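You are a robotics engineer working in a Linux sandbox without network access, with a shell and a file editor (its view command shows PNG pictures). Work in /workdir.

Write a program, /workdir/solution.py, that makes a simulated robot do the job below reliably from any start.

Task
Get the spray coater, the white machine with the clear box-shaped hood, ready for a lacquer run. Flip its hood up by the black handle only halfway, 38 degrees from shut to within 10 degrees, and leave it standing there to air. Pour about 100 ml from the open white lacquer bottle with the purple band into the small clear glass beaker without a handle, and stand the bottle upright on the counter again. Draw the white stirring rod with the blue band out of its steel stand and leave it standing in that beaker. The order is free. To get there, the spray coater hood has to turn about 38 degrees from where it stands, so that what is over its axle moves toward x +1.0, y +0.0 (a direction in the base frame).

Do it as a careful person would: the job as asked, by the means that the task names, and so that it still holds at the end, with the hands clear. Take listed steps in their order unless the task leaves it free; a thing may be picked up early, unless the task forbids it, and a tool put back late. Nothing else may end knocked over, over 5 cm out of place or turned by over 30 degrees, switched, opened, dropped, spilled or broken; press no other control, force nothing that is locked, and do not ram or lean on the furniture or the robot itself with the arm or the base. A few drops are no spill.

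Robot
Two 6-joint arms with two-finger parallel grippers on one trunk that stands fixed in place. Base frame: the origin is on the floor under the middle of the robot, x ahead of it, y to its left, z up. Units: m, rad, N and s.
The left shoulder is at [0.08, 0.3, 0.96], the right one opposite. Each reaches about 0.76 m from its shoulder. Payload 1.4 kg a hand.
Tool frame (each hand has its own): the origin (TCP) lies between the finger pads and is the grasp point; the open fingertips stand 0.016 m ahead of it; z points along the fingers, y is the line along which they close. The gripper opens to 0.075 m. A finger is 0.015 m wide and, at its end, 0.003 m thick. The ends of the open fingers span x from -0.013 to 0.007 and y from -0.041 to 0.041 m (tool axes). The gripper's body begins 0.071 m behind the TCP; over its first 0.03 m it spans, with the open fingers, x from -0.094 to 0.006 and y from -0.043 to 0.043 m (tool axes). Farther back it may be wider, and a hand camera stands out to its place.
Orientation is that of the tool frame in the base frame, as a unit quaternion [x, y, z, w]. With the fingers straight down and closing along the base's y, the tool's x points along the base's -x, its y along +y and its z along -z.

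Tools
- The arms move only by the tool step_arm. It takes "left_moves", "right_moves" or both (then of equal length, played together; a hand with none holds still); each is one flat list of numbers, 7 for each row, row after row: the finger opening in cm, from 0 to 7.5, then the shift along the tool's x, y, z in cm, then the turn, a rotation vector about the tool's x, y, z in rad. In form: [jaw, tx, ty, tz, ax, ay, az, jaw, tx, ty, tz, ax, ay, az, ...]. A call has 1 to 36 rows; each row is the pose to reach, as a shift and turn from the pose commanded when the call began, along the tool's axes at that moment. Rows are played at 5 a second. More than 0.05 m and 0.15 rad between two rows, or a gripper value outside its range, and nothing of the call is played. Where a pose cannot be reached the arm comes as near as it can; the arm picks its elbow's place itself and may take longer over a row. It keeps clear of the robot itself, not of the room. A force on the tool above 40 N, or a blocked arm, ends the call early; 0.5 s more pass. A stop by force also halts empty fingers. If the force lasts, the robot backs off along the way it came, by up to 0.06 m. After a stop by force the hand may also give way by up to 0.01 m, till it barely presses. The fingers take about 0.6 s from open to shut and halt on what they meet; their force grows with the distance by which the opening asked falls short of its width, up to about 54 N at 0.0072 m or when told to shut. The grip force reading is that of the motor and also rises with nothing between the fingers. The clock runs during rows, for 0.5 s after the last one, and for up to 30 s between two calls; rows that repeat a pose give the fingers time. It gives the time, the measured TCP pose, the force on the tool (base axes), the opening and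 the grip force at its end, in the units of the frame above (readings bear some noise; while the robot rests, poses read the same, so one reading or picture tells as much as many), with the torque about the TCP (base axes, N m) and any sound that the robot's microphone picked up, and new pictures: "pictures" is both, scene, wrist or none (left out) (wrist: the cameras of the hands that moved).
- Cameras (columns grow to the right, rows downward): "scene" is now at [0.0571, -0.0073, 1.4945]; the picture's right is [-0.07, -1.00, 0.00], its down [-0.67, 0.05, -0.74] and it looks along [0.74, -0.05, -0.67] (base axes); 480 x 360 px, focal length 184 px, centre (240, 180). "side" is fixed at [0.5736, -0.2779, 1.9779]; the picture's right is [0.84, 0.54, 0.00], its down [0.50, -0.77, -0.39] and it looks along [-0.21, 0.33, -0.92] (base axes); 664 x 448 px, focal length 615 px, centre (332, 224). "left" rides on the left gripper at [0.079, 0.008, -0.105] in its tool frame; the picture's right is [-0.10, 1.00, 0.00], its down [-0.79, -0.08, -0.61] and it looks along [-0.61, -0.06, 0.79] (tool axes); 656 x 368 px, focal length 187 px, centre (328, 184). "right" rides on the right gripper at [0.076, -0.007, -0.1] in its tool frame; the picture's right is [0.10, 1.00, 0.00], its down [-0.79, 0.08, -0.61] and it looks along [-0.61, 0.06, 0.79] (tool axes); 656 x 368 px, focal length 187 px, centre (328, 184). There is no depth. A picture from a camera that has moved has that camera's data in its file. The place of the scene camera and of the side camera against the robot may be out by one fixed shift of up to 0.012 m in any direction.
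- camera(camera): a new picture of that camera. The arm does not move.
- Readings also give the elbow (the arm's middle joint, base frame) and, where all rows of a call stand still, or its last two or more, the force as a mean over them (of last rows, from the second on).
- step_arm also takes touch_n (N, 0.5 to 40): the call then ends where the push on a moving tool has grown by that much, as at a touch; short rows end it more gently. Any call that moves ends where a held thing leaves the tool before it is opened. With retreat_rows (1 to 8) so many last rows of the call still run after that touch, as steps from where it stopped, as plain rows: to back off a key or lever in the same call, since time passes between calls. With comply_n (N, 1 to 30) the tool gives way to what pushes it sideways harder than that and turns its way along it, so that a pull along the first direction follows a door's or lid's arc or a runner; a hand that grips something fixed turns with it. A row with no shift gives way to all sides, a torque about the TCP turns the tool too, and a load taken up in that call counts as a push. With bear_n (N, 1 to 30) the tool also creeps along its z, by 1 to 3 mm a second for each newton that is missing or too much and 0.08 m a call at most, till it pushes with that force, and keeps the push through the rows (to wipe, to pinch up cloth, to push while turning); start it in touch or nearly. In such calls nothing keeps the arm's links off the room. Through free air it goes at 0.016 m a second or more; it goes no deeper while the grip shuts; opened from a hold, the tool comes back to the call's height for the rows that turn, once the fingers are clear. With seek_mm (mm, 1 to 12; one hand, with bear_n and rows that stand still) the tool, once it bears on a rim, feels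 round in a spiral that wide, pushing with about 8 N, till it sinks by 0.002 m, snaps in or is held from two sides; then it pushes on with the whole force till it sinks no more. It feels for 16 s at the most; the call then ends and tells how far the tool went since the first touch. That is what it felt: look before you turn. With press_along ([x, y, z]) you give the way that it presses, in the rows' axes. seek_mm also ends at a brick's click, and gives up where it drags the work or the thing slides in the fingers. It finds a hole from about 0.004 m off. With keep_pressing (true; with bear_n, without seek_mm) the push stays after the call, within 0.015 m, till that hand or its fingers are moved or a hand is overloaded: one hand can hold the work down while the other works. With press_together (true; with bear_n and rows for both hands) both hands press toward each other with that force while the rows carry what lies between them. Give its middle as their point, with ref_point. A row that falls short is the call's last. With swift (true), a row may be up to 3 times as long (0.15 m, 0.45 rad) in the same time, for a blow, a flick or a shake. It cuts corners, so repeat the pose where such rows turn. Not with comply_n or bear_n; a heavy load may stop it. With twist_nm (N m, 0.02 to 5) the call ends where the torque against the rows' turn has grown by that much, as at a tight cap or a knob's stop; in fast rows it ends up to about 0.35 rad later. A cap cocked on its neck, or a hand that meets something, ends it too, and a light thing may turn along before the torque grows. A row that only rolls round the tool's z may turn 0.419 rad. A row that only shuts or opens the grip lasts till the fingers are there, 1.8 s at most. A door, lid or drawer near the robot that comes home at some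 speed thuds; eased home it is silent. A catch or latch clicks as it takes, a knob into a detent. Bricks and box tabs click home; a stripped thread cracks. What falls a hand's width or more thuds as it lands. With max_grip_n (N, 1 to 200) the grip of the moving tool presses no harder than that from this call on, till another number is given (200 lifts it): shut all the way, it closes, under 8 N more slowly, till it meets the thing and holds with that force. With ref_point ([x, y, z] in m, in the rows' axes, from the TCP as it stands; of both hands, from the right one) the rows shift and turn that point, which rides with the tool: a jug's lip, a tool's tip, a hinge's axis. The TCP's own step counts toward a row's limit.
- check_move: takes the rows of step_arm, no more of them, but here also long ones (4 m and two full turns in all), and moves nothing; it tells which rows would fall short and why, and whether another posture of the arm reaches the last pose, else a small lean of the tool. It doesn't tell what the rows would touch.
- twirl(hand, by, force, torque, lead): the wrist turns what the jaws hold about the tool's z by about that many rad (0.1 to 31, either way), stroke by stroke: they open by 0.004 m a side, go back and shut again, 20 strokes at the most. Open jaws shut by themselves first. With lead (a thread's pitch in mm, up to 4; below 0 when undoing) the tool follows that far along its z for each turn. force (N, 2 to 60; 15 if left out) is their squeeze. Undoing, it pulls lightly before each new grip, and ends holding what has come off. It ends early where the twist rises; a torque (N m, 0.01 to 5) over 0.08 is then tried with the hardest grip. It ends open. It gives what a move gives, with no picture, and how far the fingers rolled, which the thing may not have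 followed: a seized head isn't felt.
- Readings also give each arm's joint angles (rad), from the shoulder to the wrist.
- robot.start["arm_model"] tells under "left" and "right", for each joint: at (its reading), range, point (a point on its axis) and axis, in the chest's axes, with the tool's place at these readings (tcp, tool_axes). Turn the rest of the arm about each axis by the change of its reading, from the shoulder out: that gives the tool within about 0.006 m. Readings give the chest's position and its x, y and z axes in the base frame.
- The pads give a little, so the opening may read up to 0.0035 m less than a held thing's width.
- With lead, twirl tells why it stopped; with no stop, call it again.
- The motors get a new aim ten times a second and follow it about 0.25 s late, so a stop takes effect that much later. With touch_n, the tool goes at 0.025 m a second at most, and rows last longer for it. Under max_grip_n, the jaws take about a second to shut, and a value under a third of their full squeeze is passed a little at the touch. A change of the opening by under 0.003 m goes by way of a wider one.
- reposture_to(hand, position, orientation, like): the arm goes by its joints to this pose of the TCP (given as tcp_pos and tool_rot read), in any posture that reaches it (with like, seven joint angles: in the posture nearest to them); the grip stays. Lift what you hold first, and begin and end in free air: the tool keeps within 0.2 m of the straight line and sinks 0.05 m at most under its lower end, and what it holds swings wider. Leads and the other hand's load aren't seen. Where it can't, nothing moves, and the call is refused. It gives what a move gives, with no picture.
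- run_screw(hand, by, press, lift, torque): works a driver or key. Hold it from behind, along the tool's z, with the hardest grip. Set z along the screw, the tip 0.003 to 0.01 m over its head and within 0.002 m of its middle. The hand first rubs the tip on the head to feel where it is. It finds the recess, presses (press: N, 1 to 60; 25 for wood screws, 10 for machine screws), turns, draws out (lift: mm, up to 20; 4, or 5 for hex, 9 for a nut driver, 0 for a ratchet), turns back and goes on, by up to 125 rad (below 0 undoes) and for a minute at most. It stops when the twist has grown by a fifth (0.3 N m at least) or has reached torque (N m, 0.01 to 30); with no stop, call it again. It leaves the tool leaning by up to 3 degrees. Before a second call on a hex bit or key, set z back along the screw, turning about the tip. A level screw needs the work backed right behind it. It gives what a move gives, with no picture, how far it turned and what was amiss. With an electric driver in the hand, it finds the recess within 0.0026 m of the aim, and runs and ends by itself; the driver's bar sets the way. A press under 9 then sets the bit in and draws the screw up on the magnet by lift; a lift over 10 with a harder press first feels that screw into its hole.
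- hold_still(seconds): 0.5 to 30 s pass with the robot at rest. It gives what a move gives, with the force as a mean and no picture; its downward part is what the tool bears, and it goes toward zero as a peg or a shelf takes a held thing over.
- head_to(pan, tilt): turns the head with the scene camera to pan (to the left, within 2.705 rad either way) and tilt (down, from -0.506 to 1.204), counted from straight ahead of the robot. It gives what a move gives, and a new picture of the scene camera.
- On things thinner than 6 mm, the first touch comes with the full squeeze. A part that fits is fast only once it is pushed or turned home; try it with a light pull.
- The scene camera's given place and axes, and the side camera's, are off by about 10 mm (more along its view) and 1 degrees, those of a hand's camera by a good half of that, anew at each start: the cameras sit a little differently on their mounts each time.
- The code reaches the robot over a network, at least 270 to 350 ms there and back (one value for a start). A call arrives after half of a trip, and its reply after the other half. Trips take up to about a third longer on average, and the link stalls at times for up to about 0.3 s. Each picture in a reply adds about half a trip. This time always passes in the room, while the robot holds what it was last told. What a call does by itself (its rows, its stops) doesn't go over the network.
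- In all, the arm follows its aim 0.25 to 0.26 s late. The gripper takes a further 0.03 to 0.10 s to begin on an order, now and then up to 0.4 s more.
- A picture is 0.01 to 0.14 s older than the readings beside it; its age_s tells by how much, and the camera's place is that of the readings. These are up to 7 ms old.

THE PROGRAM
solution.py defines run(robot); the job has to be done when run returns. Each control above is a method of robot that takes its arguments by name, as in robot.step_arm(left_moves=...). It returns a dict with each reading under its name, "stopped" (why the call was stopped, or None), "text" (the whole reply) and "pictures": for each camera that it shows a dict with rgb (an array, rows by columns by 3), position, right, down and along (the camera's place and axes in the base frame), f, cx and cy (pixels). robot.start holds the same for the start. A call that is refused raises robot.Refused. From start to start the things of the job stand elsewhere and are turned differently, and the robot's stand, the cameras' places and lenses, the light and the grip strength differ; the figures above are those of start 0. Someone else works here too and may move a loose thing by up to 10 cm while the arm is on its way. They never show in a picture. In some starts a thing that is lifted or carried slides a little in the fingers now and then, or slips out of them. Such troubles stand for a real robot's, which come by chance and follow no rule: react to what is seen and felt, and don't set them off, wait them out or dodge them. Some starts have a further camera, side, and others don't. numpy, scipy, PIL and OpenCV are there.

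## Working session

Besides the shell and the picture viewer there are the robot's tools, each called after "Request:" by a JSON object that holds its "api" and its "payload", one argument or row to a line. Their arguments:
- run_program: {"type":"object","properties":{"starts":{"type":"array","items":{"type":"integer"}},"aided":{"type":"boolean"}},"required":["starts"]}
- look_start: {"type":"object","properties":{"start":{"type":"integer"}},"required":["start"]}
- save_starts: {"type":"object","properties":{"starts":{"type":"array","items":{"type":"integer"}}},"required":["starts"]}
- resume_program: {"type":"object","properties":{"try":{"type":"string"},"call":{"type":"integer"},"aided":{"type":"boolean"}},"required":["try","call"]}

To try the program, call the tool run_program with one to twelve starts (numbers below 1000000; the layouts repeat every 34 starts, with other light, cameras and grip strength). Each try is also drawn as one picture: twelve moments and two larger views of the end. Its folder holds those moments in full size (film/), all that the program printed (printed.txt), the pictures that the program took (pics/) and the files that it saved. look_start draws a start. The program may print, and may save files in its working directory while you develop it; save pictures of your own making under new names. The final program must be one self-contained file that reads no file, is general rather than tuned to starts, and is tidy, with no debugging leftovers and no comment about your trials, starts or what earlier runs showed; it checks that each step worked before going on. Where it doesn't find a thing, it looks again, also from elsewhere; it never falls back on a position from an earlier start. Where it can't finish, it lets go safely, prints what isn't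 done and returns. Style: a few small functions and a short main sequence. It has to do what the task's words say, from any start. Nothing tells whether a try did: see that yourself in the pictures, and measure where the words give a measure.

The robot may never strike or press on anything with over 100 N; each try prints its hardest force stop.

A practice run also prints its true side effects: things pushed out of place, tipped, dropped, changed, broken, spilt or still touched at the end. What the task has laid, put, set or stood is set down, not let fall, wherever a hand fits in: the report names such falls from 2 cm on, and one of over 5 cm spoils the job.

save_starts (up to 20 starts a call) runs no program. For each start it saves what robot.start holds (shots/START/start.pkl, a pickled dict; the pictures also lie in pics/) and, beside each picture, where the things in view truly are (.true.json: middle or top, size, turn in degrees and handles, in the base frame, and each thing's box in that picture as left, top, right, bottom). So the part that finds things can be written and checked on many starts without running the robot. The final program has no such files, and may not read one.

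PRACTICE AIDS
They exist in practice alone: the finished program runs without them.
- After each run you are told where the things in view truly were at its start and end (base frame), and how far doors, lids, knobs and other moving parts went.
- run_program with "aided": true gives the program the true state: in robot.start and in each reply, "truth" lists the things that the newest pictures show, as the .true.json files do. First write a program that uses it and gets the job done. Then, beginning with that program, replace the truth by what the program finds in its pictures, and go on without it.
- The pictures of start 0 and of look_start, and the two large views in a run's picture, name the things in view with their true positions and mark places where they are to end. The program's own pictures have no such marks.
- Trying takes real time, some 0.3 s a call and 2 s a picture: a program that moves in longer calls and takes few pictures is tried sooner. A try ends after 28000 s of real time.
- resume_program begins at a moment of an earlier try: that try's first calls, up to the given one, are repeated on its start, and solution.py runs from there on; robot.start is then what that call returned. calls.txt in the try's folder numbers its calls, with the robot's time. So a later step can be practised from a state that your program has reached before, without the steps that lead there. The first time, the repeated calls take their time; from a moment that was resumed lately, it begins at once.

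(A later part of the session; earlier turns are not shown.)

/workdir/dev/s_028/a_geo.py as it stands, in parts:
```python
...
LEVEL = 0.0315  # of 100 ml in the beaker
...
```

Request:
{"api": "run_program", "payload": {
  "starts": [593974,393989,227429,540765,828459,973820,19728,58763,875224,50568,750828,64821]
}}

```text
start 593974: the program ran to its end; ended at 235 s after 111 calls; force stops 0; side effects: none; picture: runs/029_start593974/film.png
truly, at the start (base frame, m): spray coater hood middle [0.727, 0.07, 1.112], turned to -0.0 degrees (shut 0.0, open 75.0); lacquer bottle middle [0.529, -0.111, 0.994], turned -36.0 degrees; lab beaker middle [0.522, 0.065, 0.947], turned 75.0 degrees; wash counter top [0.5, -0.1, 0.9], turned -90.0 degrees; stirring rod middle [0.445, 0.151, 1.008], turned -180.0 degrees; stirring rod stand middle [0.445, 0.151, 0.937], turned -180.0 degrees; lid middle [0.52, -0.26, 0.908], turned -180.0 degrees; potting mould middle [0.5, 0.459, 0.925], turned -90.0 degrees; spray coater power switch middle [0.603, 0.202, 0.946], turned to -7.0 degrees (shut -7.0, open 7.0); spray coater start button middle [0.604, 0.154, 0.946], slid to -0.0 (shut 0.0, open 0.003); spray coater stop button middle [0.604, 0.104, 0.946], slid to -0.0 (shut 0.0, open 0.003); measuring jug middle [0.5, 0.619, 0.972], turned -90.0 degrees; wash cupboard second door middle [0.41, 0.365, 0.493], turned to 0.0 degrees (shut 0.0, open 95.0); vacuum chamber pump switch middle [0.633, 0.552, 0.943], turned to -7.0 degrees (shut -7.0, open 7.0); ultraviolet curing box power switch middle [0.713, -0.311, 1.048], turned to -7.0 degrees (shut -7.0, open 7.0); wash cupboard third door middle [0.41, -0.125, 0.493], turned to 0.0 degrees (shut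 0.0, open 95.0)
truly, at the end (base frame, m): spray coater hood middle [0.726, 0.07, 1.223], turned to 34.9 degrees (shut 0.0, open 75.0); lacquer bottle middle [0.533, -0.113, 0.994], turned -35.0 degrees; lab beaker middle [0.522, 0.065, 0.947], turned 75.0 degrees; wash counter top [0.5, -0.1, 0.9], turned -90.0 degrees; stirring rod middle [0.498, 0.073, 0.991], turned -163.0 degrees; potting mould middle [0.5, 0.459, 0.925], turned -90.0 degrees; measuring jug middle [0.5, 0.619, 0.972], turned -90.0 degrees; stirring rod stand middle [0.445, 0.151, 0.937], turned 180.0 degrees; lid middle [0.52, -0.26, 0.908], turned -180.0 degrees; circuit board middle [0.5, -0.7, 0.908], turned -180.0 degrees; spray coater power switch middle [0.603, 0.202, 0.946], turned to -7.0 degrees (shut -7.0, open 7.0); vacuum chamber pump switch middle [0.633, 0.552, 0.943], turned to -7.0 degrees (shut -7.0, open 7.0)
truly, parts that move: spray coater hood turns from 0 (shut) to 75 (open) degrees: -0 at the start, -0 to 34.9 on the way, 34.9 at the end; spray coater power switch turns from -7 (shut) to 7 (open) degrees: -7 at the start, -7 to -7 on the way, -7 at the end; spray coater start button slides from 0 (shut) to 3 (open) mm: -0 at the start, -0 to -0 on the way, -0 at the end; spray coater stop button slides from 0 (shut) to 3 (open) mm: -0 at the start, -0 to -0 on the way, -0 at the end; wash cupboard second door turns from 0 (shut) to 95 (open) degrees: 0 at the start, 0 to 0 on the way, 0 at the end; vacuum chamber pump switch turns from -7 (shut) to 7 (open) degrees: -7 at the start, -7 to -7 on the way, -7 at the end; ultraviolet curing box power switch turns from -7 (shut) to 7 (open) degrees: -7 at the start, -7 to -7 on the way, -7 at the end; wash cupboard third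 door turns from 0 (shut) to 95 (open) degrees: 0 at the start, 0 to 0 on the way, 0 at the end

start 393989: the program ran to its end; ended at 243 s after 112 calls; force stops 0; side effects: none; picture: runs/029_start393989/film.png
truly, at the start (base frame, m): spray coater hood middle [0.727, -0.03, 1.112], turned to -0.0 degrees (shut 0.0, open 75.0); lacquer bottle middle [0.537, -0.228, 0.994], turned -91.0 degrees; lab beaker middle [0.468, -0.016, 0.947], turned 163.0 degrees; wash counter top [0.5, -0.2, 0.9], turned -90.0 degrees; stirring rod middle [0.445, 0.185, 1.008], turned -180.0 degrees; stirring rod stand middle [0.445, 0.185, 0.937], turned -180.0 degrees; lid middle [0.52, -0.36, 0.908], turned -180.0 degrees; potting mould middle [0.5, 0.493, 0.925], turned -90.0 degrees; spray coater power switch middle [0.603, 0.102, 0.946], turned to -7.0 degrees (shut -7.0, open 7.0); vacuum chamber pump switch middle [0.633, 0.452, 0.943], turned to -7.0 degrees (shut -7.0, open 7.0); vacuum chamber power switch middle [0.633, 0.496, 0.943], turned to -7.0 degrees (shut -7.0, open 7.0); spray coater start button middle [0.604, 0.054, 0.946], slid to -0.0 (shut 0.0, open 0.003); wash cupboard second door middle [0.41, 0.265, 0.493], turned to 0.0 degrees (shut 0.0, open 95.0); wash cupboard third door middle [0.41, -0.225, 0.493], turned to 0.0 degrees (shut 0.0, open 95.0); measuring jug middle [0.5, 0.653, 0.972], turned -90.0 degrees; spray coater stop button middle [0.604, 0.004, 0.946], slid to -0.0 (shut 0.0, open 0.003)
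truly, at the end (base frame, m): spray coater hood middle [0.73, -0.03, 1.233], turned to 38.2 degrees (shut 0.0, open 75.0); lacquer bottle middle [0.514, -0.228, 0.994], turned -91.0 degrees; lab beaker middle [0.468, -0.016, 0.947], turned 163.0 degrees; wash counter top [0.5, -0.2, 0.9], turned -90.0 degrees; stirring rod middle [0.442, -0.007, 0.991], turned -170.0 degrees; potting mould middle [0.5, 0.493, 0.925], turned -90.0 degrees; stirring rod stand middle [0.445, 0.185, 0.937], turned 180.0 degrees; lid middle [0.52, -0.36, 0.908], turned -180.0 degrees; measuring jug middle [0.5, 0.653, 0.972], turned -90.0 degrees; vacuum chamber pump switch middle [0.633, 0.452, 0.943], turned to -7.0 degrees (shut -7.0, open 7.0); vacuum chamber power switch middle [0.633, 0.496, 0.943], turned to -7.0 degrees (shut -7.0, open 7.0)
truly, parts that move: spray coater hood turns from 0 (shut) to 75 (open) degrees: -0 at the start, -0 to 38.3 on the way, 38.2 at the end; spray coater power switch turns from -7 (shut) to 7 (open) degrees: -7 at the start, -7 to -7 on the way, -7 at the end; vacuum chamber pump switch turns from -7 (shut) to 7 (open) degrees: -7 at the start, -7 to -7 on the way, -7 at the end; vacuum chamber power switch turns from -7 (shut) to 7 (open) degrees: -7 at the start, -7 to -7 on the way, -7 at the end; spray coater start button slides from 0 (shut) to 3 (open) mm: -0 at the start, -0 to -0 on the way, -0 at the end; wash cupboard second door turns from 0 (shut) to 95 (open) degrees: 0 at the start, 0 to 0 on the way, 0 at the end; wash cupboard third door turns from 0 (shut) to 95 (open) degrees: 0 at the start, 0 to 0 on the way, 0 at the end; spray coater stop button slides from 0 (shut) to 3 (open) mm: -0 at the start, -0 to -0 on the way,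 -0 at the end

start 227429: the program ran to its end; ended at 238 s after 108 calls; force stops 0; side effects: none; picture: runs/029_start227429/film.png
truly, at the start (base frame, m): spray coater hood middle [0.727, 0.07, 1.112], turned to -0.0 degrees (shut 0.0, open 75.0); lacquer bottle middle [0.442, -0.193, 0.994], turned -27.0 degrees; lab beaker middle [0.542, -0.039, 0.947], turned -56.0 degrees; wash counter top [0.5, -0.1, 0.9], turned -90.0 degrees; stirring rod middle [0.445, 0.182, 1.008], turned -180.0 degrees; stirring rod stand middle [0.445, 0.182, 0.937], turned -180.0 degrees; lid middle [0.52, -0.26, 0.908], turned -180.0 degrees; potting mould middle [0.5, 0.49, 0.925], turned -90.0 degrees; spray coater power switch middle [0.603, 0.202, 0.946], turned to -7.0 degrees (shut -7.0, open 7.0); spray coater start button middle [0.604, 0.154, 0.946], slid to -0.0 (shut 0.0, open 0.003); spray coater stop button middle [0.604, 0.104, 0.946], slid to -0.0 (shut 0.0, open 0.003); wash cupboard second door middle [0.41, 0.365, 0.493], turned to 0.0 degrees (shut 0.0, open 95.0); measuring jug middle [0.5, 0.649, 0.972], turned -90.0 degrees; vacuum chamber pump switch middle [0.633, 0.552, 0.943], turned to -7.0 degrees (shut -7.0, open 7.0); ultraviolet curing box power switch middle [0.713, -0.311, 1.048], turned to -7.0 degrees (shut -7.0, open 7.0); wash cupboard third door middle [0.41, -0.125, 0.493], turned to 0.0 degrees (shut 0.0, open 95.0)
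truly, at the end (base frame, m): spray coater hood middle [0.729, 0.07, 1.229], turned to 37.1 degrees (shut 0.0, open 75.0); lacquer bottle middle [0.448, -0.194, 0.994], turned -25.0 degrees; lab beaker middle [0.542, -0.038, 0.947], turned -56.0 degrees; wash counter top [0.5, -0.1, 0.9], turned -90.0 degrees; stirring rod middle [0.519, -0.034, 0.992], turned -174.0 degrees; potting mould middle [0.5, 0.49, 0.925], turned -90.0 degrees; stirring rod stand middle [0.445, 0.182, 0.937], turned -180.0 degrees; lid middle [0.52, -0.26, 0.908], turned -180.0 degrees; measuring jug middle [0.5, 0.649, 0.972], turned -90.0 degrees; circuit board middle [0.5, -0.7, 0.908], turned -180.0 degrees; spray coater power switch middle [0.603, 0.202, 0.946], turned to -7.0 degrees (shut -7.0, open 7.0); vacuum chamber pump switch middle [0.633, 0.552, 0.943], turned to -7.0 degrees (shut -7.0, open 7.0); vacuum chamber power switch middle [0.633, 0.596, 0.943], turned to -7.0 degrees (shut -7.0, open 7.0)
truly, parts that move: spray coater hood turns from 0 (shut) to 75 (open) degrees: -0 at the start, -0 to 37.1 on the way, 37.1 at the end; spray coater power switch turns from -7 (shut) to 7 (open) degrees: -7 at the start, -7 to -7 on the way, -7 at the end; spray coater start button slides from 0 (shut) to 3 (open) mm: -0 at the start, -0 to -0 on the way, -0 at the end; spray coater stop button slides from 0 (shut) to 3 (open) mm: -0 at the start, -0 to -0 on the way, -0 at the end; wash cupboard second door turns from 0 (shut) to 95 (open) degrees: 0 at the start, 0 to 0 on the way, 0 at the end; vacuum chamber pump switch turns from -7 (shut) to 7 (open) degrees: -7 at the start, -7 to -7 on the way, -7 at the end; ultraviolet curing box power switch turns from -7 (shut) to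 7 (open) degrees: -7 at the start, -7 to -7 on the way, -7 at the end; wash cupboard third door turns from 0 (shut) to 95 (open) degrees: 0 at the start, 0 to 0 on the way, 0 at the end

start 540765: the program ran to its end; ended at 251 s after 110 calls; force stops 0; side effects: none; picture: runs/029_start540765/film.png
truly, at the start (base frame, m): spray coater hood middle [0.727, 0.02, 1.112], turned to -0.0 degrees (shut 0.0, open 75.0); lacquer bottle middle [0.575, -0.177, 0.994], turned -23.0 degrees; lab beaker middle [0.533, 0.071, 0.947], turned -158.0 degrees; wash counter top [0.5, -0.15, 0.9], turned -90.0 degrees; stirring rod middle [0.476, 0.162, 1.008], turned -180.0 degrees; lid middle [0.52, -0.31, 0.908], turned -180.0 degrees; stirring rod stand middle [0.476, 0.162, 0.937], turned -180.0 degrees; potting mould middle [0.531, 0.47, 0.925], turned -90.0 degrees; spray coater power switch middle [0.603, 0.152, 0.946], turned to -7.0 degrees (shut -7.0, open 7.0); spray coater start button middle [0.604, 0.104, 0.946], slid to -0.0 (shut 0.0, open 0.003); vacuum chamber pump switch middle [0.633, 0.502, 0.943], turned to -7.0 degrees (shut -7.0, open 7.0); wash cupboard second door middle [0.41, 0.315, 0.493], turned to 0.0 degrees (shut 0.0, open 95.0); vacuum chamber power switch middle [0.633, 0.546, 0.943], turned to -7.0 degrees (shut -7.0, open 7.0); measuring jug middle [0.531, 0.63, 0.972], turned -90.0 degrees; wash cupboard third door middle [0.41, -0.175, 0.493], turned to 0.0 degrees (shut 0.0, open 95.0); ultraviolet curing box power switch middle [0.713, -0.361, 1.048], turned to -7.0 degrees (shut -7.0, open 7.0)
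truly, at the end (base frame, m): spray coater hood middle [0.727, 0.02, 1.223], turned to 35.1 degrees (shut 0.0, open 75.0); lacquer bottle middle [0.526, -0.176, 0.994], turned -22.0 degrees; lab beaker middle [0.533, 0.071, 0.947], turned -158.0 degrees; wash counter top [0.5, -0.15, 0.9], turned -90.0 degrees; stirring rod middle [0.506, 0.073, 0.991], turned -156.0 degrees; lid middle [0.52, -0.31, 0.908], turned -180.0 degrees; potting mould middle [0.531, 0.47, 0.925], turned -90.0 degrees; measuring jug middle [0.531, 0.63, 0.972], turned -90.0 degrees; stirring rod stand middle [0.476, 0.162, 0.937], turned 180.0 degrees; vacuum chamber pump switch middle [0.633, 0.502, 0.943], turned to -7.0 degrees (shut -7.0, open 7.0); vacuum chamber power switch middle [0.633, 0.546, 0.943], turned to -7.0 degrees (shut -7.0, open 7.0)
truly, parts that move: spray coater hood turns from 0 (shut) to 75 (open) degrees: -0 at the start, -0 to 35.2 on the way, 35.1 at the end; spray coater power switch turns from -7 (shut) to 7 (open) degrees: -7 at the start, -7 to -7 on the way, -7 at the end; spray coater start button slides from 0 (shut) to 3 (open) mm: -0 at the start, -0 to -0 on the way, -0 at the end; vacuum chamber pump switch turns from -7 (shut) to 7 (open) degrees: -7 at the start, -7 to -7 on the way, -7 at the end; wash cupboard second door turns from 0 (shut) to 95 (open) degrees: 0 at the start, 0 to 0 on the way, 0 at the end; vacuum chamber power switch turns from -7 (shut) to 7 (open) degrees: -7 at the start, -7 to -7 on the way, -7 at the end; wash cupboard third door turns from 0 (shut) to 95 (open) degrees: 0 at the start, 0 to 0 on the way, 0 at the end; ultraviolet curing box power switch turns from -7 (shut) to 7 (open) degrees: -7 at the start, -7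 to -7 on the way, -7 at the end

start 828459: the program ran to its end; ended at 237 s after 106 calls; force stops 0; side effects: none; picture: runs/029_start828459/film.png
truly, at the start (base frame, m): spray coater hood middle [0.727, 0.07, 1.112], turned to -0.0 degrees (shut 0.0, open 75.0); lacquer bottle middle [0.466, -0.02, 0.994], turned -82.0 degrees; lab beaker middle [0.48, 0.184, 0.947], turned 38.0 degrees; wash counter top [0.5, -0.1, 0.9], turned -90.0 degrees; stirring rod middle [0.445, 0.281, 1.008], turned -180.0 degrees; stirring rod stand middle [0.445, 0.281, 0.937], turned -180.0 degrees; lid middle [0.52, -0.26, 0.908], turned -180.0 degrees; spray coater power switch middle [0.603, 0.202, 0.946], turned to -7.0 degrees (shut -7.0, open 7.0); spray coater start button middle [0.604, 0.154, 0.946], slid to -0.0 (shut 0.0, open 0.003); spray coater stop button middle [0.604, 0.104, 0.946], slid to -0.0 (shut 0.0, open 0.003); potting mould middle [0.5, 0.589, 0.925], turned -90.0 degrees; wash cupboard second door middle [0.41, 0.365, 0.493], turned to 0.0 degrees (shut 0.0, open 95.0); ultraviolet curing box power switch middle [0.713, -0.311, 1.048], turned to -7.0 degrees (shut -7.0, open 7.0); wash cupboard third door middle [0.41, -0.125, 0.493], turned to 0.0 degrees (shut 0.0, open 95.0); circuit board middle [0.5, -0.7, 0.908], turned -180.0 degrees
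truly, at the end (base frame, m): spray coater hood middle [0.729, 0.07, 1.231], turned to 37.7 degrees (shut 0.0, open 75.0); lacquer bottle middle [0.466, -0.023, 0.994], turned -86.0 degrees; lab beaker middle [0.48, 0.184, 0.947], turned 38.0 degrees; wash counter top [0.5, -0.1, 0.9], turned -90.0 degrees; stirring rod middle [0.456, 0.185, 0.991], turned -138.0 degrees; stirring rod stand middle [0.445, 0.281, 0.937], turned 180.0 degrees; lid middle [0.52, -0.26, 0.908], turned -180.0 degrees; potting mould middle [0.5, 0.589, 0.925], turned -90.0 degrees; circuit board middle [0.5, -0.7, 0.908], turned -180.0 degrees; spray coater power switch middle [0.603, 0.202, 0.946], turned to -7.0 degrees (shut -7.0, open 7.0); vacuum chamber pump switch middle [0.633, 0.552, 0.943], turned to -7.0 degrees (shut -7.0, open 7.0); measuring jug middle [0.5, 0.749, 0.972], turned -90.0 degrees
truly, parts that move: spray coater hood turns from 0 (shut) to 75 (open) degrees: -0 at the start, -0 to 37.7 on the way, 37.7 at the end; spray coater power switch turns from -7 (shut) to 7 (open) degrees: -7 at the start, -7 to -7 on the way, -7 at the end; spray coater start button slides from 0 (shut) to 3 (open) mm: -0 at the start, -0 to -0 on the way, -0 at the end; spray coater stop button slides from 0 (shut) to 3 (open) mm: -0 at the start, -0 to -0 on the way, -0 at the end; wash cupboard second door turns from 0 (shut) to 95 (open) degrees: 0 at the start, 0 to 0 on the way, 0 at the end; ultraviolet curing box power switch turns from -7 (shut) to 7 (open) degrees: -7 at the start, -7 to -7 on the way, -7 at the end; wash cupboard third door turns from 0 (shut) to 95 (open) degrees: 0 at the start, 0 to 0 on the way, 0 at the end; vacuum chamber pump switch turns from -7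 (shut) to 7 (open) degrees: -7 at the start, -7 to -7 on the way, -7 at the end

start 973820: the program ran to its end; ended at 231 s after 108 calls; force stops 0; side effects: none; picture: runs/029_start973820/film.png
truly, at the start (base frame, m): spray coater hood middle [0.777, -0.08, 1.112], turned to -0.0 degrees (shut 0.0, open 75.0); lacquer bottle middle [0.523, -0.169, 0.994], turned -116.0 degrees; lab beaker middle [0.58, 0.035, 0.947], turned 175.0 degrees; wash counter top [0.55, -0.25, 0.9], turned -90.0 degrees; stirring rod middle [0.495, 0.114, 1.008], turned -180.0 degrees; potting mould middle [0.55, 0.422, 0.925], turned -90.0 degrees; lid middle [0.57, -0.41, 0.908], turned -180.0 degrees; stirring rod stand middle [0.495, 0.114, 0.937], turned -180.0 degrees; vacuum chamber power switch middle [0.683, 0.446, 0.943], turned to -7.0 degrees (shut -7.0, open 7.0); measuring jug middle [0.55, 0.582, 0.972], turned -90.0 degrees; spray coater power switch middle [0.653, 0.052, 0.946], turned to -7.0 degrees (shut -7.0, open 7.0); spray coater stop button middle [0.654, -0.046, 0.946], slid to -0.0 (shut 0.0, open 0.003); spray coater start button middle [0.654, 0.004, 0.946], slid to -0.0 (shut 0.0, open 0.003); wash cupboard third door middle [0.46, -0.275, 0.493], turned to 0.0 degrees (shut 0.0, open 95.0); wash cupboard second door middle [0.46, 0.215, 0.493], turned to 0.0 degrees (shut 0.0, open 95.0); ultraviolet curing box power switch middle [0.763, -0.461, 1.048], turned to -7.0 degrees (shut -7.0, open 7.0)
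truly, at the end (base frame, m): spray coater hood middle [0.782, -0.08, 1.239], turned to 40.2 degrees (shut 0.0, open 75.0); lacquer bottle middle [0.517, -0.168, 0.994], turned -108.0 degrees; lab beaker middle [0.58, 0.035, 0.947], turned 175.0 degrees; wash counter top [0.55, -0.25, 0.9], turned -90.0 degrees; stirring rod middle [0.556, 0.047, 0.991], turned 177.0 degrees; potting mould middle [0.55, 0.422, 0.925], turned -90.0 degrees; lid middle [0.57, -0.41, 0.908], turned -180.0 degrees; measuring jug middle [0.55, 0.582, 0.972], turned -90.0 degrees; stirring rod stand middle [0.495, 0.114, 0.937], turned -180.0 degrees
truly, parts that move: spray coater hood turns from 0 (shut) to 75 (open) degrees: -0 at the start, -0 to 40.3 on the way, 40.2 at the end; vacuum chamber power switch turns from -7 (shut) to 7 (open) degrees: -7 at the start, -7 to -7 on the way, -7 at the end; spray coater power switch turns from -7 (shut) to 7 (open) degrees: -7 at the start, -7 to -7 on the way, -7 at the end; spray coater stop button slides from 0 (shut) to 3 (open) mm: -0 at the start, -0 to -0 on the way, -0 at the end; spray coater start button slides from 0 (shut) to 3 (open) mm: -0 at the start, -0 to -0 on the way, -0 at the end; wash cupboard third door turns from 0 (shut) to 95 (open) degrees: 0 at the start, 0 to 0 on the way, 0 at the end; wash cupboard second door turns from 0 (shut) to 95 (open) degrees: 0 at the start, 0 to 0 on the way, 0 at the end; ultraviolet curing box power switch turns from -7 (shut) to 7 (open) degrees: -7 at the start, -7 to -7 on the way, -7 at the end

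start 19728: the program ran to its end; ended at 229 s after 109 calls; force stops 0; side effects: none; picture: runs/029_start19728/film.png
truly, at the start (base frame, m): spray coater hood middle [0.727, 0.12, 1.112], turned to -0.0 degrees (shut 0.0, open 75.0); lacquer bottle middle [0.467, -0.025, 0.994], turned 157.0 degrees; lab beaker middle [0.552, 0.202, 0.947], turned 142.0 degrees; wash counter top [0.5, -0.05, 0.9], turned -90.0 degrees; stirring rod middle [0.445, 0.309, 1.008], turned -180.0 degrees; stirring rod stand middle [0.445, 0.309, 0.937], turned -180.0 degrees; lid middle [0.52, -0.21, 0.908], turned -180.0 degrees; spray coater power switch middle [0.603, 0.252, 0.946], turned to -7.0 degrees (shut -7.0, open 7.0); spray coater stop button middle [0.604, 0.154, 0.946], slid to -0.0 (shut 0.0, open 0.003); circuit board middle [0.5, -0.65, 0.908], turned -180.0 degrees; potting mould middle [0.5, 0.617, 0.925], turned -90.0 degrees; ultraviolet curing box power switch middle [0.713, -0.261, 1.048], turned to -7.0 degrees (shut -7.0, open 7.0); ultraviolet curing box start button middle [0.714, -0.308, 1.048], slid to -0.0 (shut 0.0, open 0.003); wash cupboard second door middle [0.41, 0.415, 0.493], turned to 0.0 degrees (shut 0.0, open 95.0); ultraviolet curing box stop button middle [0.714, -0.356, 1.048], slid to -0.0 (shut 0.0, open 0.003)
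truly, at the end (base frame, m): spray coater hood middle [0.729, 0.12, 1.23], turned to 37.3 degrees (shut 0.0, open 75.0); lacquer bottle middle [0.466, -0.025, 0.994], turned 154.0 degrees; lab beaker middle [0.553, 0.202, 0.947], turned 142.0 degrees; wash counter top [0.5, -0.05, 0.9], turned -90.0 degrees; stirring rod middle [0.527, 0.202, 0.991], turned 176.0 degrees; stirring rod stand middle [0.445, 0.309, 0.937], turned -180.0 degrees; potting mould middle [0.5, 0.617, 0.925], turned -90.0 degrees; lid middle [0.52, -0.21, 0.908], turned -180.0 degrees; circuit board middle [0.5, -0.65, 0.908], turned -180.0 degrees; spray coater power switch middle [0.603, 0.252, 0.946], turned to -7.0 degrees (shut -7.0, open 7.0)
truly, parts that move: spray coater hood turns from 0 (shut) to 75 (open) degrees: -0 at the start, -0 to 37.3 on the way, 37.3 at the end; spray coater power switch turns from -7 (shut) to 7 (open) degrees: -7 at the start, -7 to -7 on the way, -7 at the end; spray coater stop button slides from 0 (shut) to 3 (open) mm: -0 at the start, -0 to -0 on the way, -0 at the end; ultraviolet curing box power switch turns from -7 (shut) to 7 (open) degrees: -7 at the start, -7 to -7 on the way, -7 at the end; ultraviolet curing box start button slides from 0 (shut) to 3 (open) mm: -0 at the start, -0 to -0 on the way, -0 at the end; wash cupboard second door turns from 0 (shut) to 95 (open) degrees: 0 at the start, 0 to 0 on the way, 0 at the end; ultraviolet curing box stop button slides from 0 (shut) to 3 (open) mm: -0 at the start, -0 to -0 on the way, -0 at the end; spray coater nozzle slides from 0 (shut) to 140 (open) mm: 0 at the start, 0 to 0 on the way, 0 at the end

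start 58763: the program ran to its end; ended at 244 s after 112 calls; force stops 0; side effects: none; picture: runs/029_start58763/film.png
truly, at the start (base frame, m): spray coater hood middle [0.727, 0.07, 1.112], turned to -0.0 degrees (shut 0.0, open 75.0); lacquer bottle middle [0.509, -0.116, 0.994], turned 154.0 degrees; lab beaker middle [0.532, -0.006, 0.947], turned 93.0 degrees; wash counter top [0.5, -0.1, 0.9], turned -90.0 degrees; stirring rod middle [0.445, 0.16, 1.008], turned -180.0 degrees; stirring rod stand middle [0.445, 0.16, 0.937], turned -180.0 degrees; lid middle [0.52, -0.26, 0.908], turned -180.0 degrees; potting mould middle [0.5, 0.468, 0.925], turned -90.0 degrees; spray coater power switch middle [0.603, 0.202, 0.946], turned to -7.0 degrees (shut -7.0, open 7.0); spray coater start button middle [0.604, 0.154, 0.946], slid to -0.0 (shut 0.0, open 0.003); spray coater stop button middle [0.604, 0.104, 0.946], slid to -0.0 (shut 0.0, open 0.003); measuring jug middle [0.5, 0.627, 0.972], turned -90.0 degrees; wash cupboard second door middle [0.41, 0.365, 0.493], turned to 0.0 degrees (shut 0.0, open 95.0); vacuum chamber pump switch middle [0.633, 0.552, 0.943], turned to -7.0 degrees (shut -7.0, open 7.0); ultraviolet curing box power switch middle [0.713, -0.311, 1.048], turned to -7.0 degrees (shut -7.0, open 7.0); wash cupboard third door middle [0.41, -0.125, 0.493], turned to 0.0 degrees (shut 0.0, open 95.0)
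truly, at the end (base frame, m): spray coater hood middle [0.73, 0.07, 1.232], turned to 37.9 degrees (shut 0.0, open 75.0); lacquer bottle middle [0.508, -0.117, 0.994], turned 157.0 degrees; lab beaker middle [0.532, -0.006, 0.947], turned 93.0 degrees; wash counter top [0.5, -0.1, 0.9], turned -90.0 degrees; stirring rod middle [0.509, 0.007, 0.991], turned 172.0 degrees; potting mould middle [0.5, 0.468, 0.925], turned -90.0 degrees; stirring rod stand middle [0.445, 0.16, 0.937], turned -180.0 degrees; lid middle [0.52, -0.26, 0.908], turned -180.0 degrees; measuring jug middle [0.5, 0.627, 0.972], turned -90.0 degrees; circuit board middle [0.5, -0.7, 0.908], turned -180.0 degrees; spray coater power switch middle [0.603, 0.202, 0.946], turned to -7.0 degrees (shut -7.0, open 7.0); vacuum chamber pump switch middle [0.633, 0.552, 0.943], turned to -7.0 degrees (shut -7.0, open 7.0)
truly, parts that move: spray coater hood turns from 0 (shut) to 75 (open) degrees: -0 at the start, -0 to 38 on the way, 37.9 at the end; spray coater power switch turns from -7 (shut) to 7 (open) degrees: -7 at the start, -7 to -7 on the way, -7 at the end; spray coater start button slides from 0 (shut) to 3 (open) mm: -0 at the start, -0 to -0 on the way, -0 at the end; spray coater stop button slides from 0 (shut) to 3 (open) mm: -0 at the start, -0 to -0 on the way, -0 at the end; wash cupboard second door turns from 0 (shut) to 95 (open) degrees: 0 at the start, 0 to 0 on the way, 0 at the end; vacuum chamber pump switch turns from -7 (shut) to 7 (open) degrees: -7 at the start, -7 to -7 on the way, -7 at the end; ultraviolet curing box power switch turns from -7 (shut) to 7 (open) degrees: -7 at the start, -7 to -7 on the way, -7 at the end; wash cupboard third door turns from 0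 (shut) to 95 (open) degrees: 0 at the start, 0 to 0 on the way, 0 at the end

start 875224: the program ran to its end; ended at 241 s after 112 calls; force stops 0; side effects: none; picture: runs/029_start875224/film.png
truly, at the start (base frame, m): spray coater hood middle [0.727, -0.03, 1.112], turned to -0.0 degrees (shut 0.0, open 75.0); lacquer bottle middle [0.554, -0.168, 0.994], turned -39.0 degrees; lab beaker middle [0.561, -0.026, 0.947], turned 147.0 degrees; wash counter top [0.5, -0.2, 0.9], turned -90.0 degrees; stirring rod middle [0.474, 0.112, 1.008], turned -180.0 degrees; lid middle [0.52, -0.36, 0.908], turned -180.0 degrees; stirring rod stand middle [0.474, 0.112, 0.937], turned -180.0 degrees; potting mould middle [0.529, 0.42, 0.925], turned -90.0 degrees; spray coater power switch middle [0.603, 0.102, 0.946], turned to -7.0 degrees (shut -7.0, open 7.0); vacuum chamber pump switch middle [0.633, 0.452, 0.943], turned to -7.0 degrees (shut -7.0, open 7.0); measuring jug middle [0.529, 0.58, 0.972], turned -90.0 degrees; vacuum chamber power switch middle [0.633, 0.496, 0.943], turned to -7.0 degrees (shut -7.0, open 7.0); spray coater start button middle [0.604, 0.054, 0.946], slid to -0.0 (shut 0.0, open 0.003); wash cupboard second door middle [0.41, 0.265, 0.493], turned to 0.0 degrees (shut 0.0, open 95.0); wash cupboard third door middle [0.41, -0.225, 0.493], turned to 0.0 degrees (shut 0.0, open 95.0); spray coater stop button middle [0.604, 0.004, 0.946], slid to -0.0 (shut 0.0, open 0.003)
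truly, at the end (base frame, m): spray coater hood middle [0.728, -0.03, 1.229], turned to 36.9 degrees (shut 0.0, open 75.0); lacquer bottle middle [0.521, -0.17, 0.994], turned -40.0 degrees; lab beaker middle [0.561, -0.026, 0.947], turned 147.0 degrees; wash counter top [0.5, -0.2, 0.9], turned -90.0 degrees; stirring rod middle [0.535, -0.02, 0.992], turned -159.0 degrees; potting mould middle [0.529, 0.42, 0.925], turned -90.0 degrees; lid middle [0.52, -0.36, 0.908], turned -180.0 degrees; measuring jug middle [0.529, 0.58, 0.972], turned -90.0 degrees; vacuum chamber pump switch middle [0.633, 0.452, 0.943], turned to -7.0 degrees (shut -7.0, open 7.0); vacuum chamber power switch middle [0.633, 0.496, 0.943], turned to -7.0 degrees (shut -7.0, open 7.0); stirring rod stand middle [0.475, 0.112, 0.937], turned -180.0 degrees
truly, parts that move: spray coater hood turns from 0 (shut) to 75 (open) degrees: -0 at the start, -0 to 37 on the way, 36.9 at the end; spray coater power switch turns from -7 (shut) to 7 (open) degrees: -7 at the start, -7 to -7 on the way, -7 at the end; vacuum chamber pump switch turns from -7 (shut) to 7 (open) degrees: -7 at the start, -7 to -7 on the way, -7 at the end; vacuum chamber power switch turns from -7 (shut) to 7 (open) degrees: -7 at the start, -7 to -7 on the way, -7 at the end; spray coater start button slides from 0 (shut) to 3 (open) mm: -0 at the start, -0 to -0 on the way, -0 at the end; wash cupboard second door turns from 0 (shut) to 95 (open) degrees: 0 at the start, 0 to 0 on the way, 0 at the end; wash cupboard third door turns from 0 (shut) to 95 (open) degrees: 0 at the start, 0 to 0 on the way, 0 at the end; spray coater stop button slides from 0 (shut) to 3 (open) mm: -0 at the start, -0 to -0 on the way,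 -0 at the end

start 50568: the program ran to its end; ended at 238 s after 107 calls; force stops 0; side effects: none; picture: runs/029_start50568/film.png
truly, at the start (base frame, m): spray coater hood middle [0.727, 0.02, 1.112], turned to -0.0 degrees (shut 0.0, open 75.0); lacquer bottle middle [0.521, -0.223, 0.994], turned -17.0 degrees; lab beaker middle [0.563, -0.032, 0.947], turned 162.0 degrees; wash counter top [0.5, -0.15, 0.9], turned -90.0 degrees; stirring rod middle [0.475, 0.162, 1.008], turned -180.0 degrees; lid middle [0.52, -0.31, 0.908], turned -180.0 degrees; stirring rod stand middle [0.475, 0.162, 0.937], turned -180.0 degrees; potting mould middle [0.53, 0.47, 0.925], turned -90.0 degrees; spray coater power switch middle [0.603, 0.152, 0.946], turned to -7.0 degrees (shut -7.0, open 7.0); spray coater start button middle [0.604, 0.104, 0.946], slid to -0.0 (shut 0.0, open 0.003); spray coater stop button middle [0.604, 0.054, 0.946], slid to -0.0 (shut 0.0, open 0.003); vacuum chamber pump switch middle [0.633, 0.502, 0.943], turned to -7.0 degrees (shut -7.0, open 7.0); wash cupboard second door middle [0.41, 0.315, 0.493], turned to 0.0 degrees (shut 0.0, open 95.0); vacuum chamber power switch middle [0.633, 0.546, 0.943], turned to -7.0 degrees (shut -7.0, open 7.0); measuring jug middle [0.53, 0.63, 0.972], turned -90.0 degrees; wash cupboard third door middle [0.41, -0.175, 0.493], turned to 0.0 degrees (shut 0.0, open 95.0)
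truly, at the end (base frame, m): spray coater hood middle [0.729, 0.02, 1.231], turned to 37.6 degrees (shut 0.0, open 75.0); lacquer bottle middle [0.521, -0.224, 0.994], turned -16.0 degrees; lab beaker middle [0.563, -0.032, 0.947], turned 162.0 degrees; wash counter top [0.5, -0.15, 0.9], turned -90.0 degrees; stirring rod middle [0.537, -0.027, 0.991], turned -160.0 degrees; potting mould middle [0.53, 0.47, 0.925], turned -90.0 degrees; lid middle [0.52, -0.31, 0.908], turned -180.0 degrees; stirring rod stand middle [0.475, 0.162, 0.937], turned -180.0 degrees; measuring jug middle [0.53, 0.63, 0.972], turned -90.0 degrees; vacuum chamber pump switch middle [0.633, 0.502, 0.943], turned to -7.0 degrees (shut -7.0, open 7.0); vacuum chamber power switch middle [0.633, 0.546, 0.943], turned to -7.0 degrees (shut -7.0, open 7.0)
truly, parts that move: spray coater hood turns from 0 (shut) to 75 (open) degrees: -0 at the start, -0 to 37.7 on the way, 37.6 at the end; spray coater power switch turns from -7 (shut) to 7 (open) degrees: -7 at the start, -7 to -7 on the way, -7 at the end; spray coater start button slides from 0 (shut) to 3 (open) mm: -0 at the start, -0 to -0 on the way, -0 at the end; spray coater stop button slides from 0 (shut) to 3 (open) mm: -0 at the start, -0 to -0 on the way, -0 at the end; vacuum chamber pump switch turns from -7 (shut) to 7 (open) degrees: -7 at the start, -7 to -7 on the way, -7 at the end; wash cupboard second door turns from 0 (shut) to 95 (open) degrees: 0 at the start, 0 to 0 on the way, 0 at the end; vacuum chamber power switch turns from -7 (shut) to 7 (open) degrees: -7 at the start, -7 to -7 on the way, -7 at the end; wash cupboard third door turns from 0 (shut) to 95 (open) degrees: 0 at the start, 0 to 0 on the way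, 0 at the end

start 750828: the program ran to its end; ended at 248 s after 109 calls; force stops 0; side effects: none; picture: runs/029_start750828/film.png
truly, at the start (base frame, m): spray coater hood middle [0.777, 0.07, 1.112], turned to -0.0 degrees (shut 0.0, open 75.0); lacquer bottle middle [0.53, -0.164, 0.994], turned -58.0 degrees; lab beaker middle [0.578, -0.05, 0.947], turned -113.0 degrees; wash counter top [0.55, -0.1, 0.9], turned -90.0 degrees; stirring rod middle [0.495, 0.175, 1.008], turned -180.0 degrees; stirring rod stand middle [0.495, 0.175, 0.937], turned -180.0 degrees; lid middle [0.57, -0.26, 0.908], turned -180.0 degrees; potting mould middle [0.55, 0.483, 0.925], turned -90.0 degrees; spray coater power switch middle [0.653, 0.202, 0.946], turned to -7.0 degrees (shut -7.0, open 7.0); spray coater start button middle [0.654, 0.154, 0.946], slid to -0.0 (shut 0.0, open 0.003); spray coater stop button middle [0.654, 0.104, 0.946], slid to -0.0 (shut 0.0, open 0.003); vacuum chamber pump switch middle [0.683, 0.552, 0.943], turned to -7.0 degrees (shut -7.0, open 7.0); measuring jug middle [0.55, 0.643, 0.972], turned -90.0 degrees; ultraviolet curing box power switch middle [0.763, -0.311, 1.048], turned to -7.0 degrees (shut -7.0, open 7.0); wash cupboard second door middle [0.46, 0.365, 0.493], turned to 0.0 degrees (shut 0.0, open 95.0); vacuum chamber power switch middle [0.683, 0.596, 0.943], turned to -7.0 degrees (shut -7.0, open 7.0)
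truly, at the end (base frame, m): spray coater hood middle [0.781, 0.07, 1.235], turned to 38.8 degrees (shut 0.0, open 75.0); lacquer bottle middle [0.528, -0.165, 0.994], turned -54.0 degrees; lab beaker middle [0.578, -0.05, 0.947], turned -113.0 degrees; wash counter top [0.55, -0.1, 0.9], turned -90.0 degrees; stirring rod middle [0.553, -0.046, 0.991], turned -169.0 degrees; potting mould middle [0.55, 0.483, 0.925], turned -90.0 degrees; stirring rod stand middle [0.495, 0.175, 0.937], turned -180.0 degrees; lid middle [0.57, -0.26, 0.908], turned -180.0 degrees; measuring jug middle [0.55, 0.643, 0.972], turned -90.0 degrees
truly, parts that move: spray coater hood turns from 0 (shut) to 75 (open) degrees: -0 at the start, -0 to 38.9 on the way, 38.8 at the end; spray coater power switch turns from -7 (shut) to 7 (open) degrees: -7 at the start, -7 to -7 on the way, -7 at the end; spray coater start button slides from 0 (shut) to 3 (open) mm: -0 at the start, -0 to -0 on the way, -0 at the end; spray coater stop button slides from 0 (shut) to 3 (open) mm: -0 at the start, -0 to -0 on the way, -0 at the end; vacuum chamber pump switch turns from -7 (shut) to 7 (open) degrees: -7 at the start, -7 to -7 on the way, -7 at the end; ultraviolet curing box power switch turns from -7 (shut) to 7 (open) degrees: -7 at the start, -7 to -7 on the way, -7 at the end; wash cupboard second door turns from 0 (shut) to 95 (open) degrees: 0 at the start, 0 to 0 on the way, 0 at the end; vacuum chamber power switch turns from -7 (shut) to 7 (open) degrees: -7 at the start, -7 to -7 on the way, -7 at the end

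start 64821: the program ran to its end; ended at 245 s after 111 calls; force stops 0; side effects: none; picture: runs/029_start64821/film.png
truly, at the start (base frame, m): spray coater hood middle [0.777, 0.12, 1.112], turned to -0.0 degrees (shut 0.0, open 75.0); lacquer bottle middle [0.49, -0.115, 0.994], turned -135.0 degrees; lab beaker middle [0.512, 0.027, 0.947], turned -16.0 degrees; wash counter top [0.55, -0.05, 0.9], turned -90.0 degrees; stirring rod middle [0.495, 0.299, 1.008], turned -180.0 degrees; stirring rod stand middle [0.495, 0.299, 0.937], turned -180.0 degrees; lid middle [0.57, -0.21, 0.908], turned -180.0 degrees; spray coater power switch middle [0.653, 0.252, 0.946], turned to -7.0 degrees (shut -7.0, open 7.0); potting mould middle [0.55, 0.607, 0.925], turned -90.0 degrees; ultraviolet curing box power switch middle [0.763, -0.261, 1.048], turned to -7.0 degrees (shut -7.0, open 7.0); ultraviolet curing box drawer middle [0.799, -0.37, 0.951], slid to 0.0 (shut 0.0, open 0.16); wash cupboard second door middle [0.46, 0.415, 0.493], turned to 0.0 degrees (shut 0.0, open 95.0)
truly, at the end (base frame, m): spray coater hood middle [0.779, 0.12, 1.23], turned to 37.2 degrees (shut 0.0, open 75.0); lacquer bottle middle [0.488, -0.113, 0.994], turned -127.0 degrees; lab beaker middle [0.512, 0.027, 0.947], turned -16.0 degrees; wash counter top [0.55, -0.05, 0.9], turned -90.0 degrees; stirring rod middle [0.488, 0.034, 0.99], turned 167.0 degrees; stirring rod stand middle [0.496, 0.3, 0.937], turned -180.0 degrees; lid middle [0.57, -0.21, 0.908], turned -180.0 degrees; potting mould middle [0.55, 0.607, 0.925], turned -90.0 degrees; circuit board middle [0.55, -0.65, 0.908], turned -180.0 degrees
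truly, parts that move: spray coater hood turns from 0 (shut) to 75 (open) degrees: -0 at the start, -0 to 37.3 on the way, 37.2 at the end; spray coater power switch turns from -7 (shut) to 7 (open) degrees: -7 at the start, -7 to -7 on the way, -7 at the end; ultraviolet curing box power switch turns from -7 (shut) to 7 (open) degrees: -7 at the start, -7 to -7 on the way, -7 at the end; ultraviolet curing box drawer slides from 0 (shut) to 160 (open) mm: 0 at the start, 0 to 0 on the way, 0 at the end; wash cupboard second door turns from 0 (shut) to 95 (open) degrees: 0 at the start, 0 to 0 on the way, 0 at the end; spray coater nozzle slides from 0 (shut) to 140 (open) mm: 0 at the start, 0 to 0 on the way, 0 at the end; vacuum chamber vent valve turns from 0 (shut) to 90 (open) degrees: 0 at the start, 0 to 0 on the way, 0 at the end; spray coater dip tube slides from 0 (shut) to 210 (open) mm: 210 at the start, 210 to 210 on the way, 210 at the end
```

```bash
cd /workdir/dev; cat > st.sh <<'E'
#!/bin/bash
# st.sh BATCH: one line for each run
for d in /workdir/runs/$1_*; do r=$(basename $d); echo "$r L$(( ${r#*start} % 34 )) lv $(grep LEVEL $d/notes.txt | awk '{print $2}' | tr '\n' ' ') lean $(grep leaning $d/notes.txt | awk '{print $2}' | tr '\n' ' ') held $(grep ' held ' $d/notes.txt | awk '{print $2}' | sort -n | head -1) tilts $(grep -c ' tilt ' $d/notes.txt) stops $(grep -c 'stopped' $d/notes.txt) heard $(grep -c -e heard -e sound $d/notes.txt) minroom $(grep -o 'room -\?[0-9]*' $d/notes.txt | awk '{print $2}' | sort -n | head -1) $(cat $d/printed.txt | tr '\n' ' ')"; done
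E
chmod +x st.sh; ./st.sh 029
```

```text
029_start19728 L8 lv 29.5  lean 0.73  held 0.56 tilts 21 stops 0 heard 0 minroom 21 
029_start227429 L3 lv 31.0  lean 0.67  held 0.33 tilts 20 stops 0 heard 0 minroom 21 
029_start393989 L31 lv 31.5  lean 0.61  held 0.54 tilts 22 stops 0 heard 0 minroom 19 
029_start50568 L10 lv 32.5  lean 0.71  held 0.54 tilts 20 stops 0 heard 0 minroom 19 
029_start540765 L29 lv 31.0  lean 0.68  held 0.48 tilts 21 stops 0 heard 0 minroom 19 
029_start58763 L11 lv 31.5  lean 0.63  held 0.43 tilts 23 stops 0 heard 0 minroom 20 
029_start593974 L28 lv 32.0  lean 0.63  held 0.47 tilts 22 stops 0 heard 0 minroom 19 
029_start64821 L17 lv 31.5  lean 0.55  held 0.52 tilts 22 stops 0 heard 0 minroom 21 
029_start750828 L6 lv 30.5  lean 0.7  held 0.63 tilts 21 stops 0 heard 0 minroom 20 
029_start828459 L15 lv 32.0  lean 0.71  held 0.48 tilts 19 stops 1 heard 0 minroom 20 
029_start875224 L30 lv 32.0  lean 0.61  held 0.63 tilts 22 stops 0 heard 0 minroom 19 
029_start973820 L26 lv 32.0  lean 0.68  held 0.54 tilts 20 stops 0 heard 0 minroom 21 
```

```bash
cd /workdir/dev; grep -B4 -A8 stopped /workdir/runs/029_start828459/notes.txt | cut -c1-260; for d in /workdir/runs/029_*; do echo -n "$(basename $d) "; grep ' held ' $d/notes.txt | sed 's/[][]/ /g' | awk '{printf "%d/%d/%d ", $3,$5,$6}' | awk '{print $1,$2,$(int(NF/2)),$(NF-1),$NF}'; done
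```

```text
      coater 0.44
      look left shift [ 7.5  0.4 -6. ] twist [0.3 0.5 0.7]
 13 t29 attempt/persist/raise_hood/move l p[ 582   88 1104] lag[4 0 1] sag[ 0.3 -0.7 -0.3] op35.1 
 14 t32 attempt/persist/raise_hood/set_jaw l p[ 583   88 1104] lag[4 0 0] sag[-0.2 -0.6  0.1] op9.9 
 15 t39 attempt/persist/raise_hood/swing_hood l p[ 573   89 1162] lag[0 0 0] sag[0. 0. 0.] op10.0 stopped in row 30 (left hand): the arm was blocked (hand on something outside); the commanded pose is now the measured one
      hood 9.8 aim 13.0 drag 6
 16 t47 attempt/persist/raise_hood/swing_hood l p[ 576   90 1238] lag[-5  4 50] sag[-4.7 -7.4  0. ] op9.9 
      hood 23.1 aim 23.3 drag 7.5
 17 t53 attempt/persist/raise_hood/swing_hood l p[ 598   90 1311] lag[-8  8 38] sag[-4.1 -6.1 -0.1] op9.9 
      hood 36.3 aim 36.6 drag 7.5
 18 t54 attempt/persist/raise_hood/set_jaw l p[ 596   92 1321] lag[-6  6 27] sag[-2.8 -4.2  0.1] op32.1 
 19 t58 attempt/persist/raise_hood/move l p[ 519  110 1342] lag[-1 -2 -5] sag[0.5 1.2 0.4] op32.3 
      plan move [] room 43
029_start19728 74/29/20 74/29/20 74/29/19 74/30/21 74/30/21
029_start227429 79/26/19 80/24/18 82/22/17 82/22/17 79/27/20
029_start393989 75/29/19 75/28/19 74/32/22 75/30/20 74/30/20
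029_start50568 75/27/19 75/27/19 75/27/19 76/27/19 75/27/19
029_start540765 78/27/20 77/28/20 75/32/22 75/30/21 77/28/20
029_start58763 74/30/20 75/29/19 75/30/20 75/30/20 74/30/20
029_start593974 77/26/20 77/26/20 77/27/21 78/24/19 78/22/17
029_start64821 75/28/18 75/28/18 75/28/18 75/28/18 75/28/18
029_start750828 74/29/20 74/28/20 74/28/20 75/28/20 74/29/21
029_start828459 73/29/21 72/30/22 72/33/24 74/27/19 72/31/22
029_start875224 76/27/20 76/27/20 76/27/20 75/28/21 76/26/19
029_start973820 73/31/20 73/31/20 74/31/21 74/30/20 73/32/22
```

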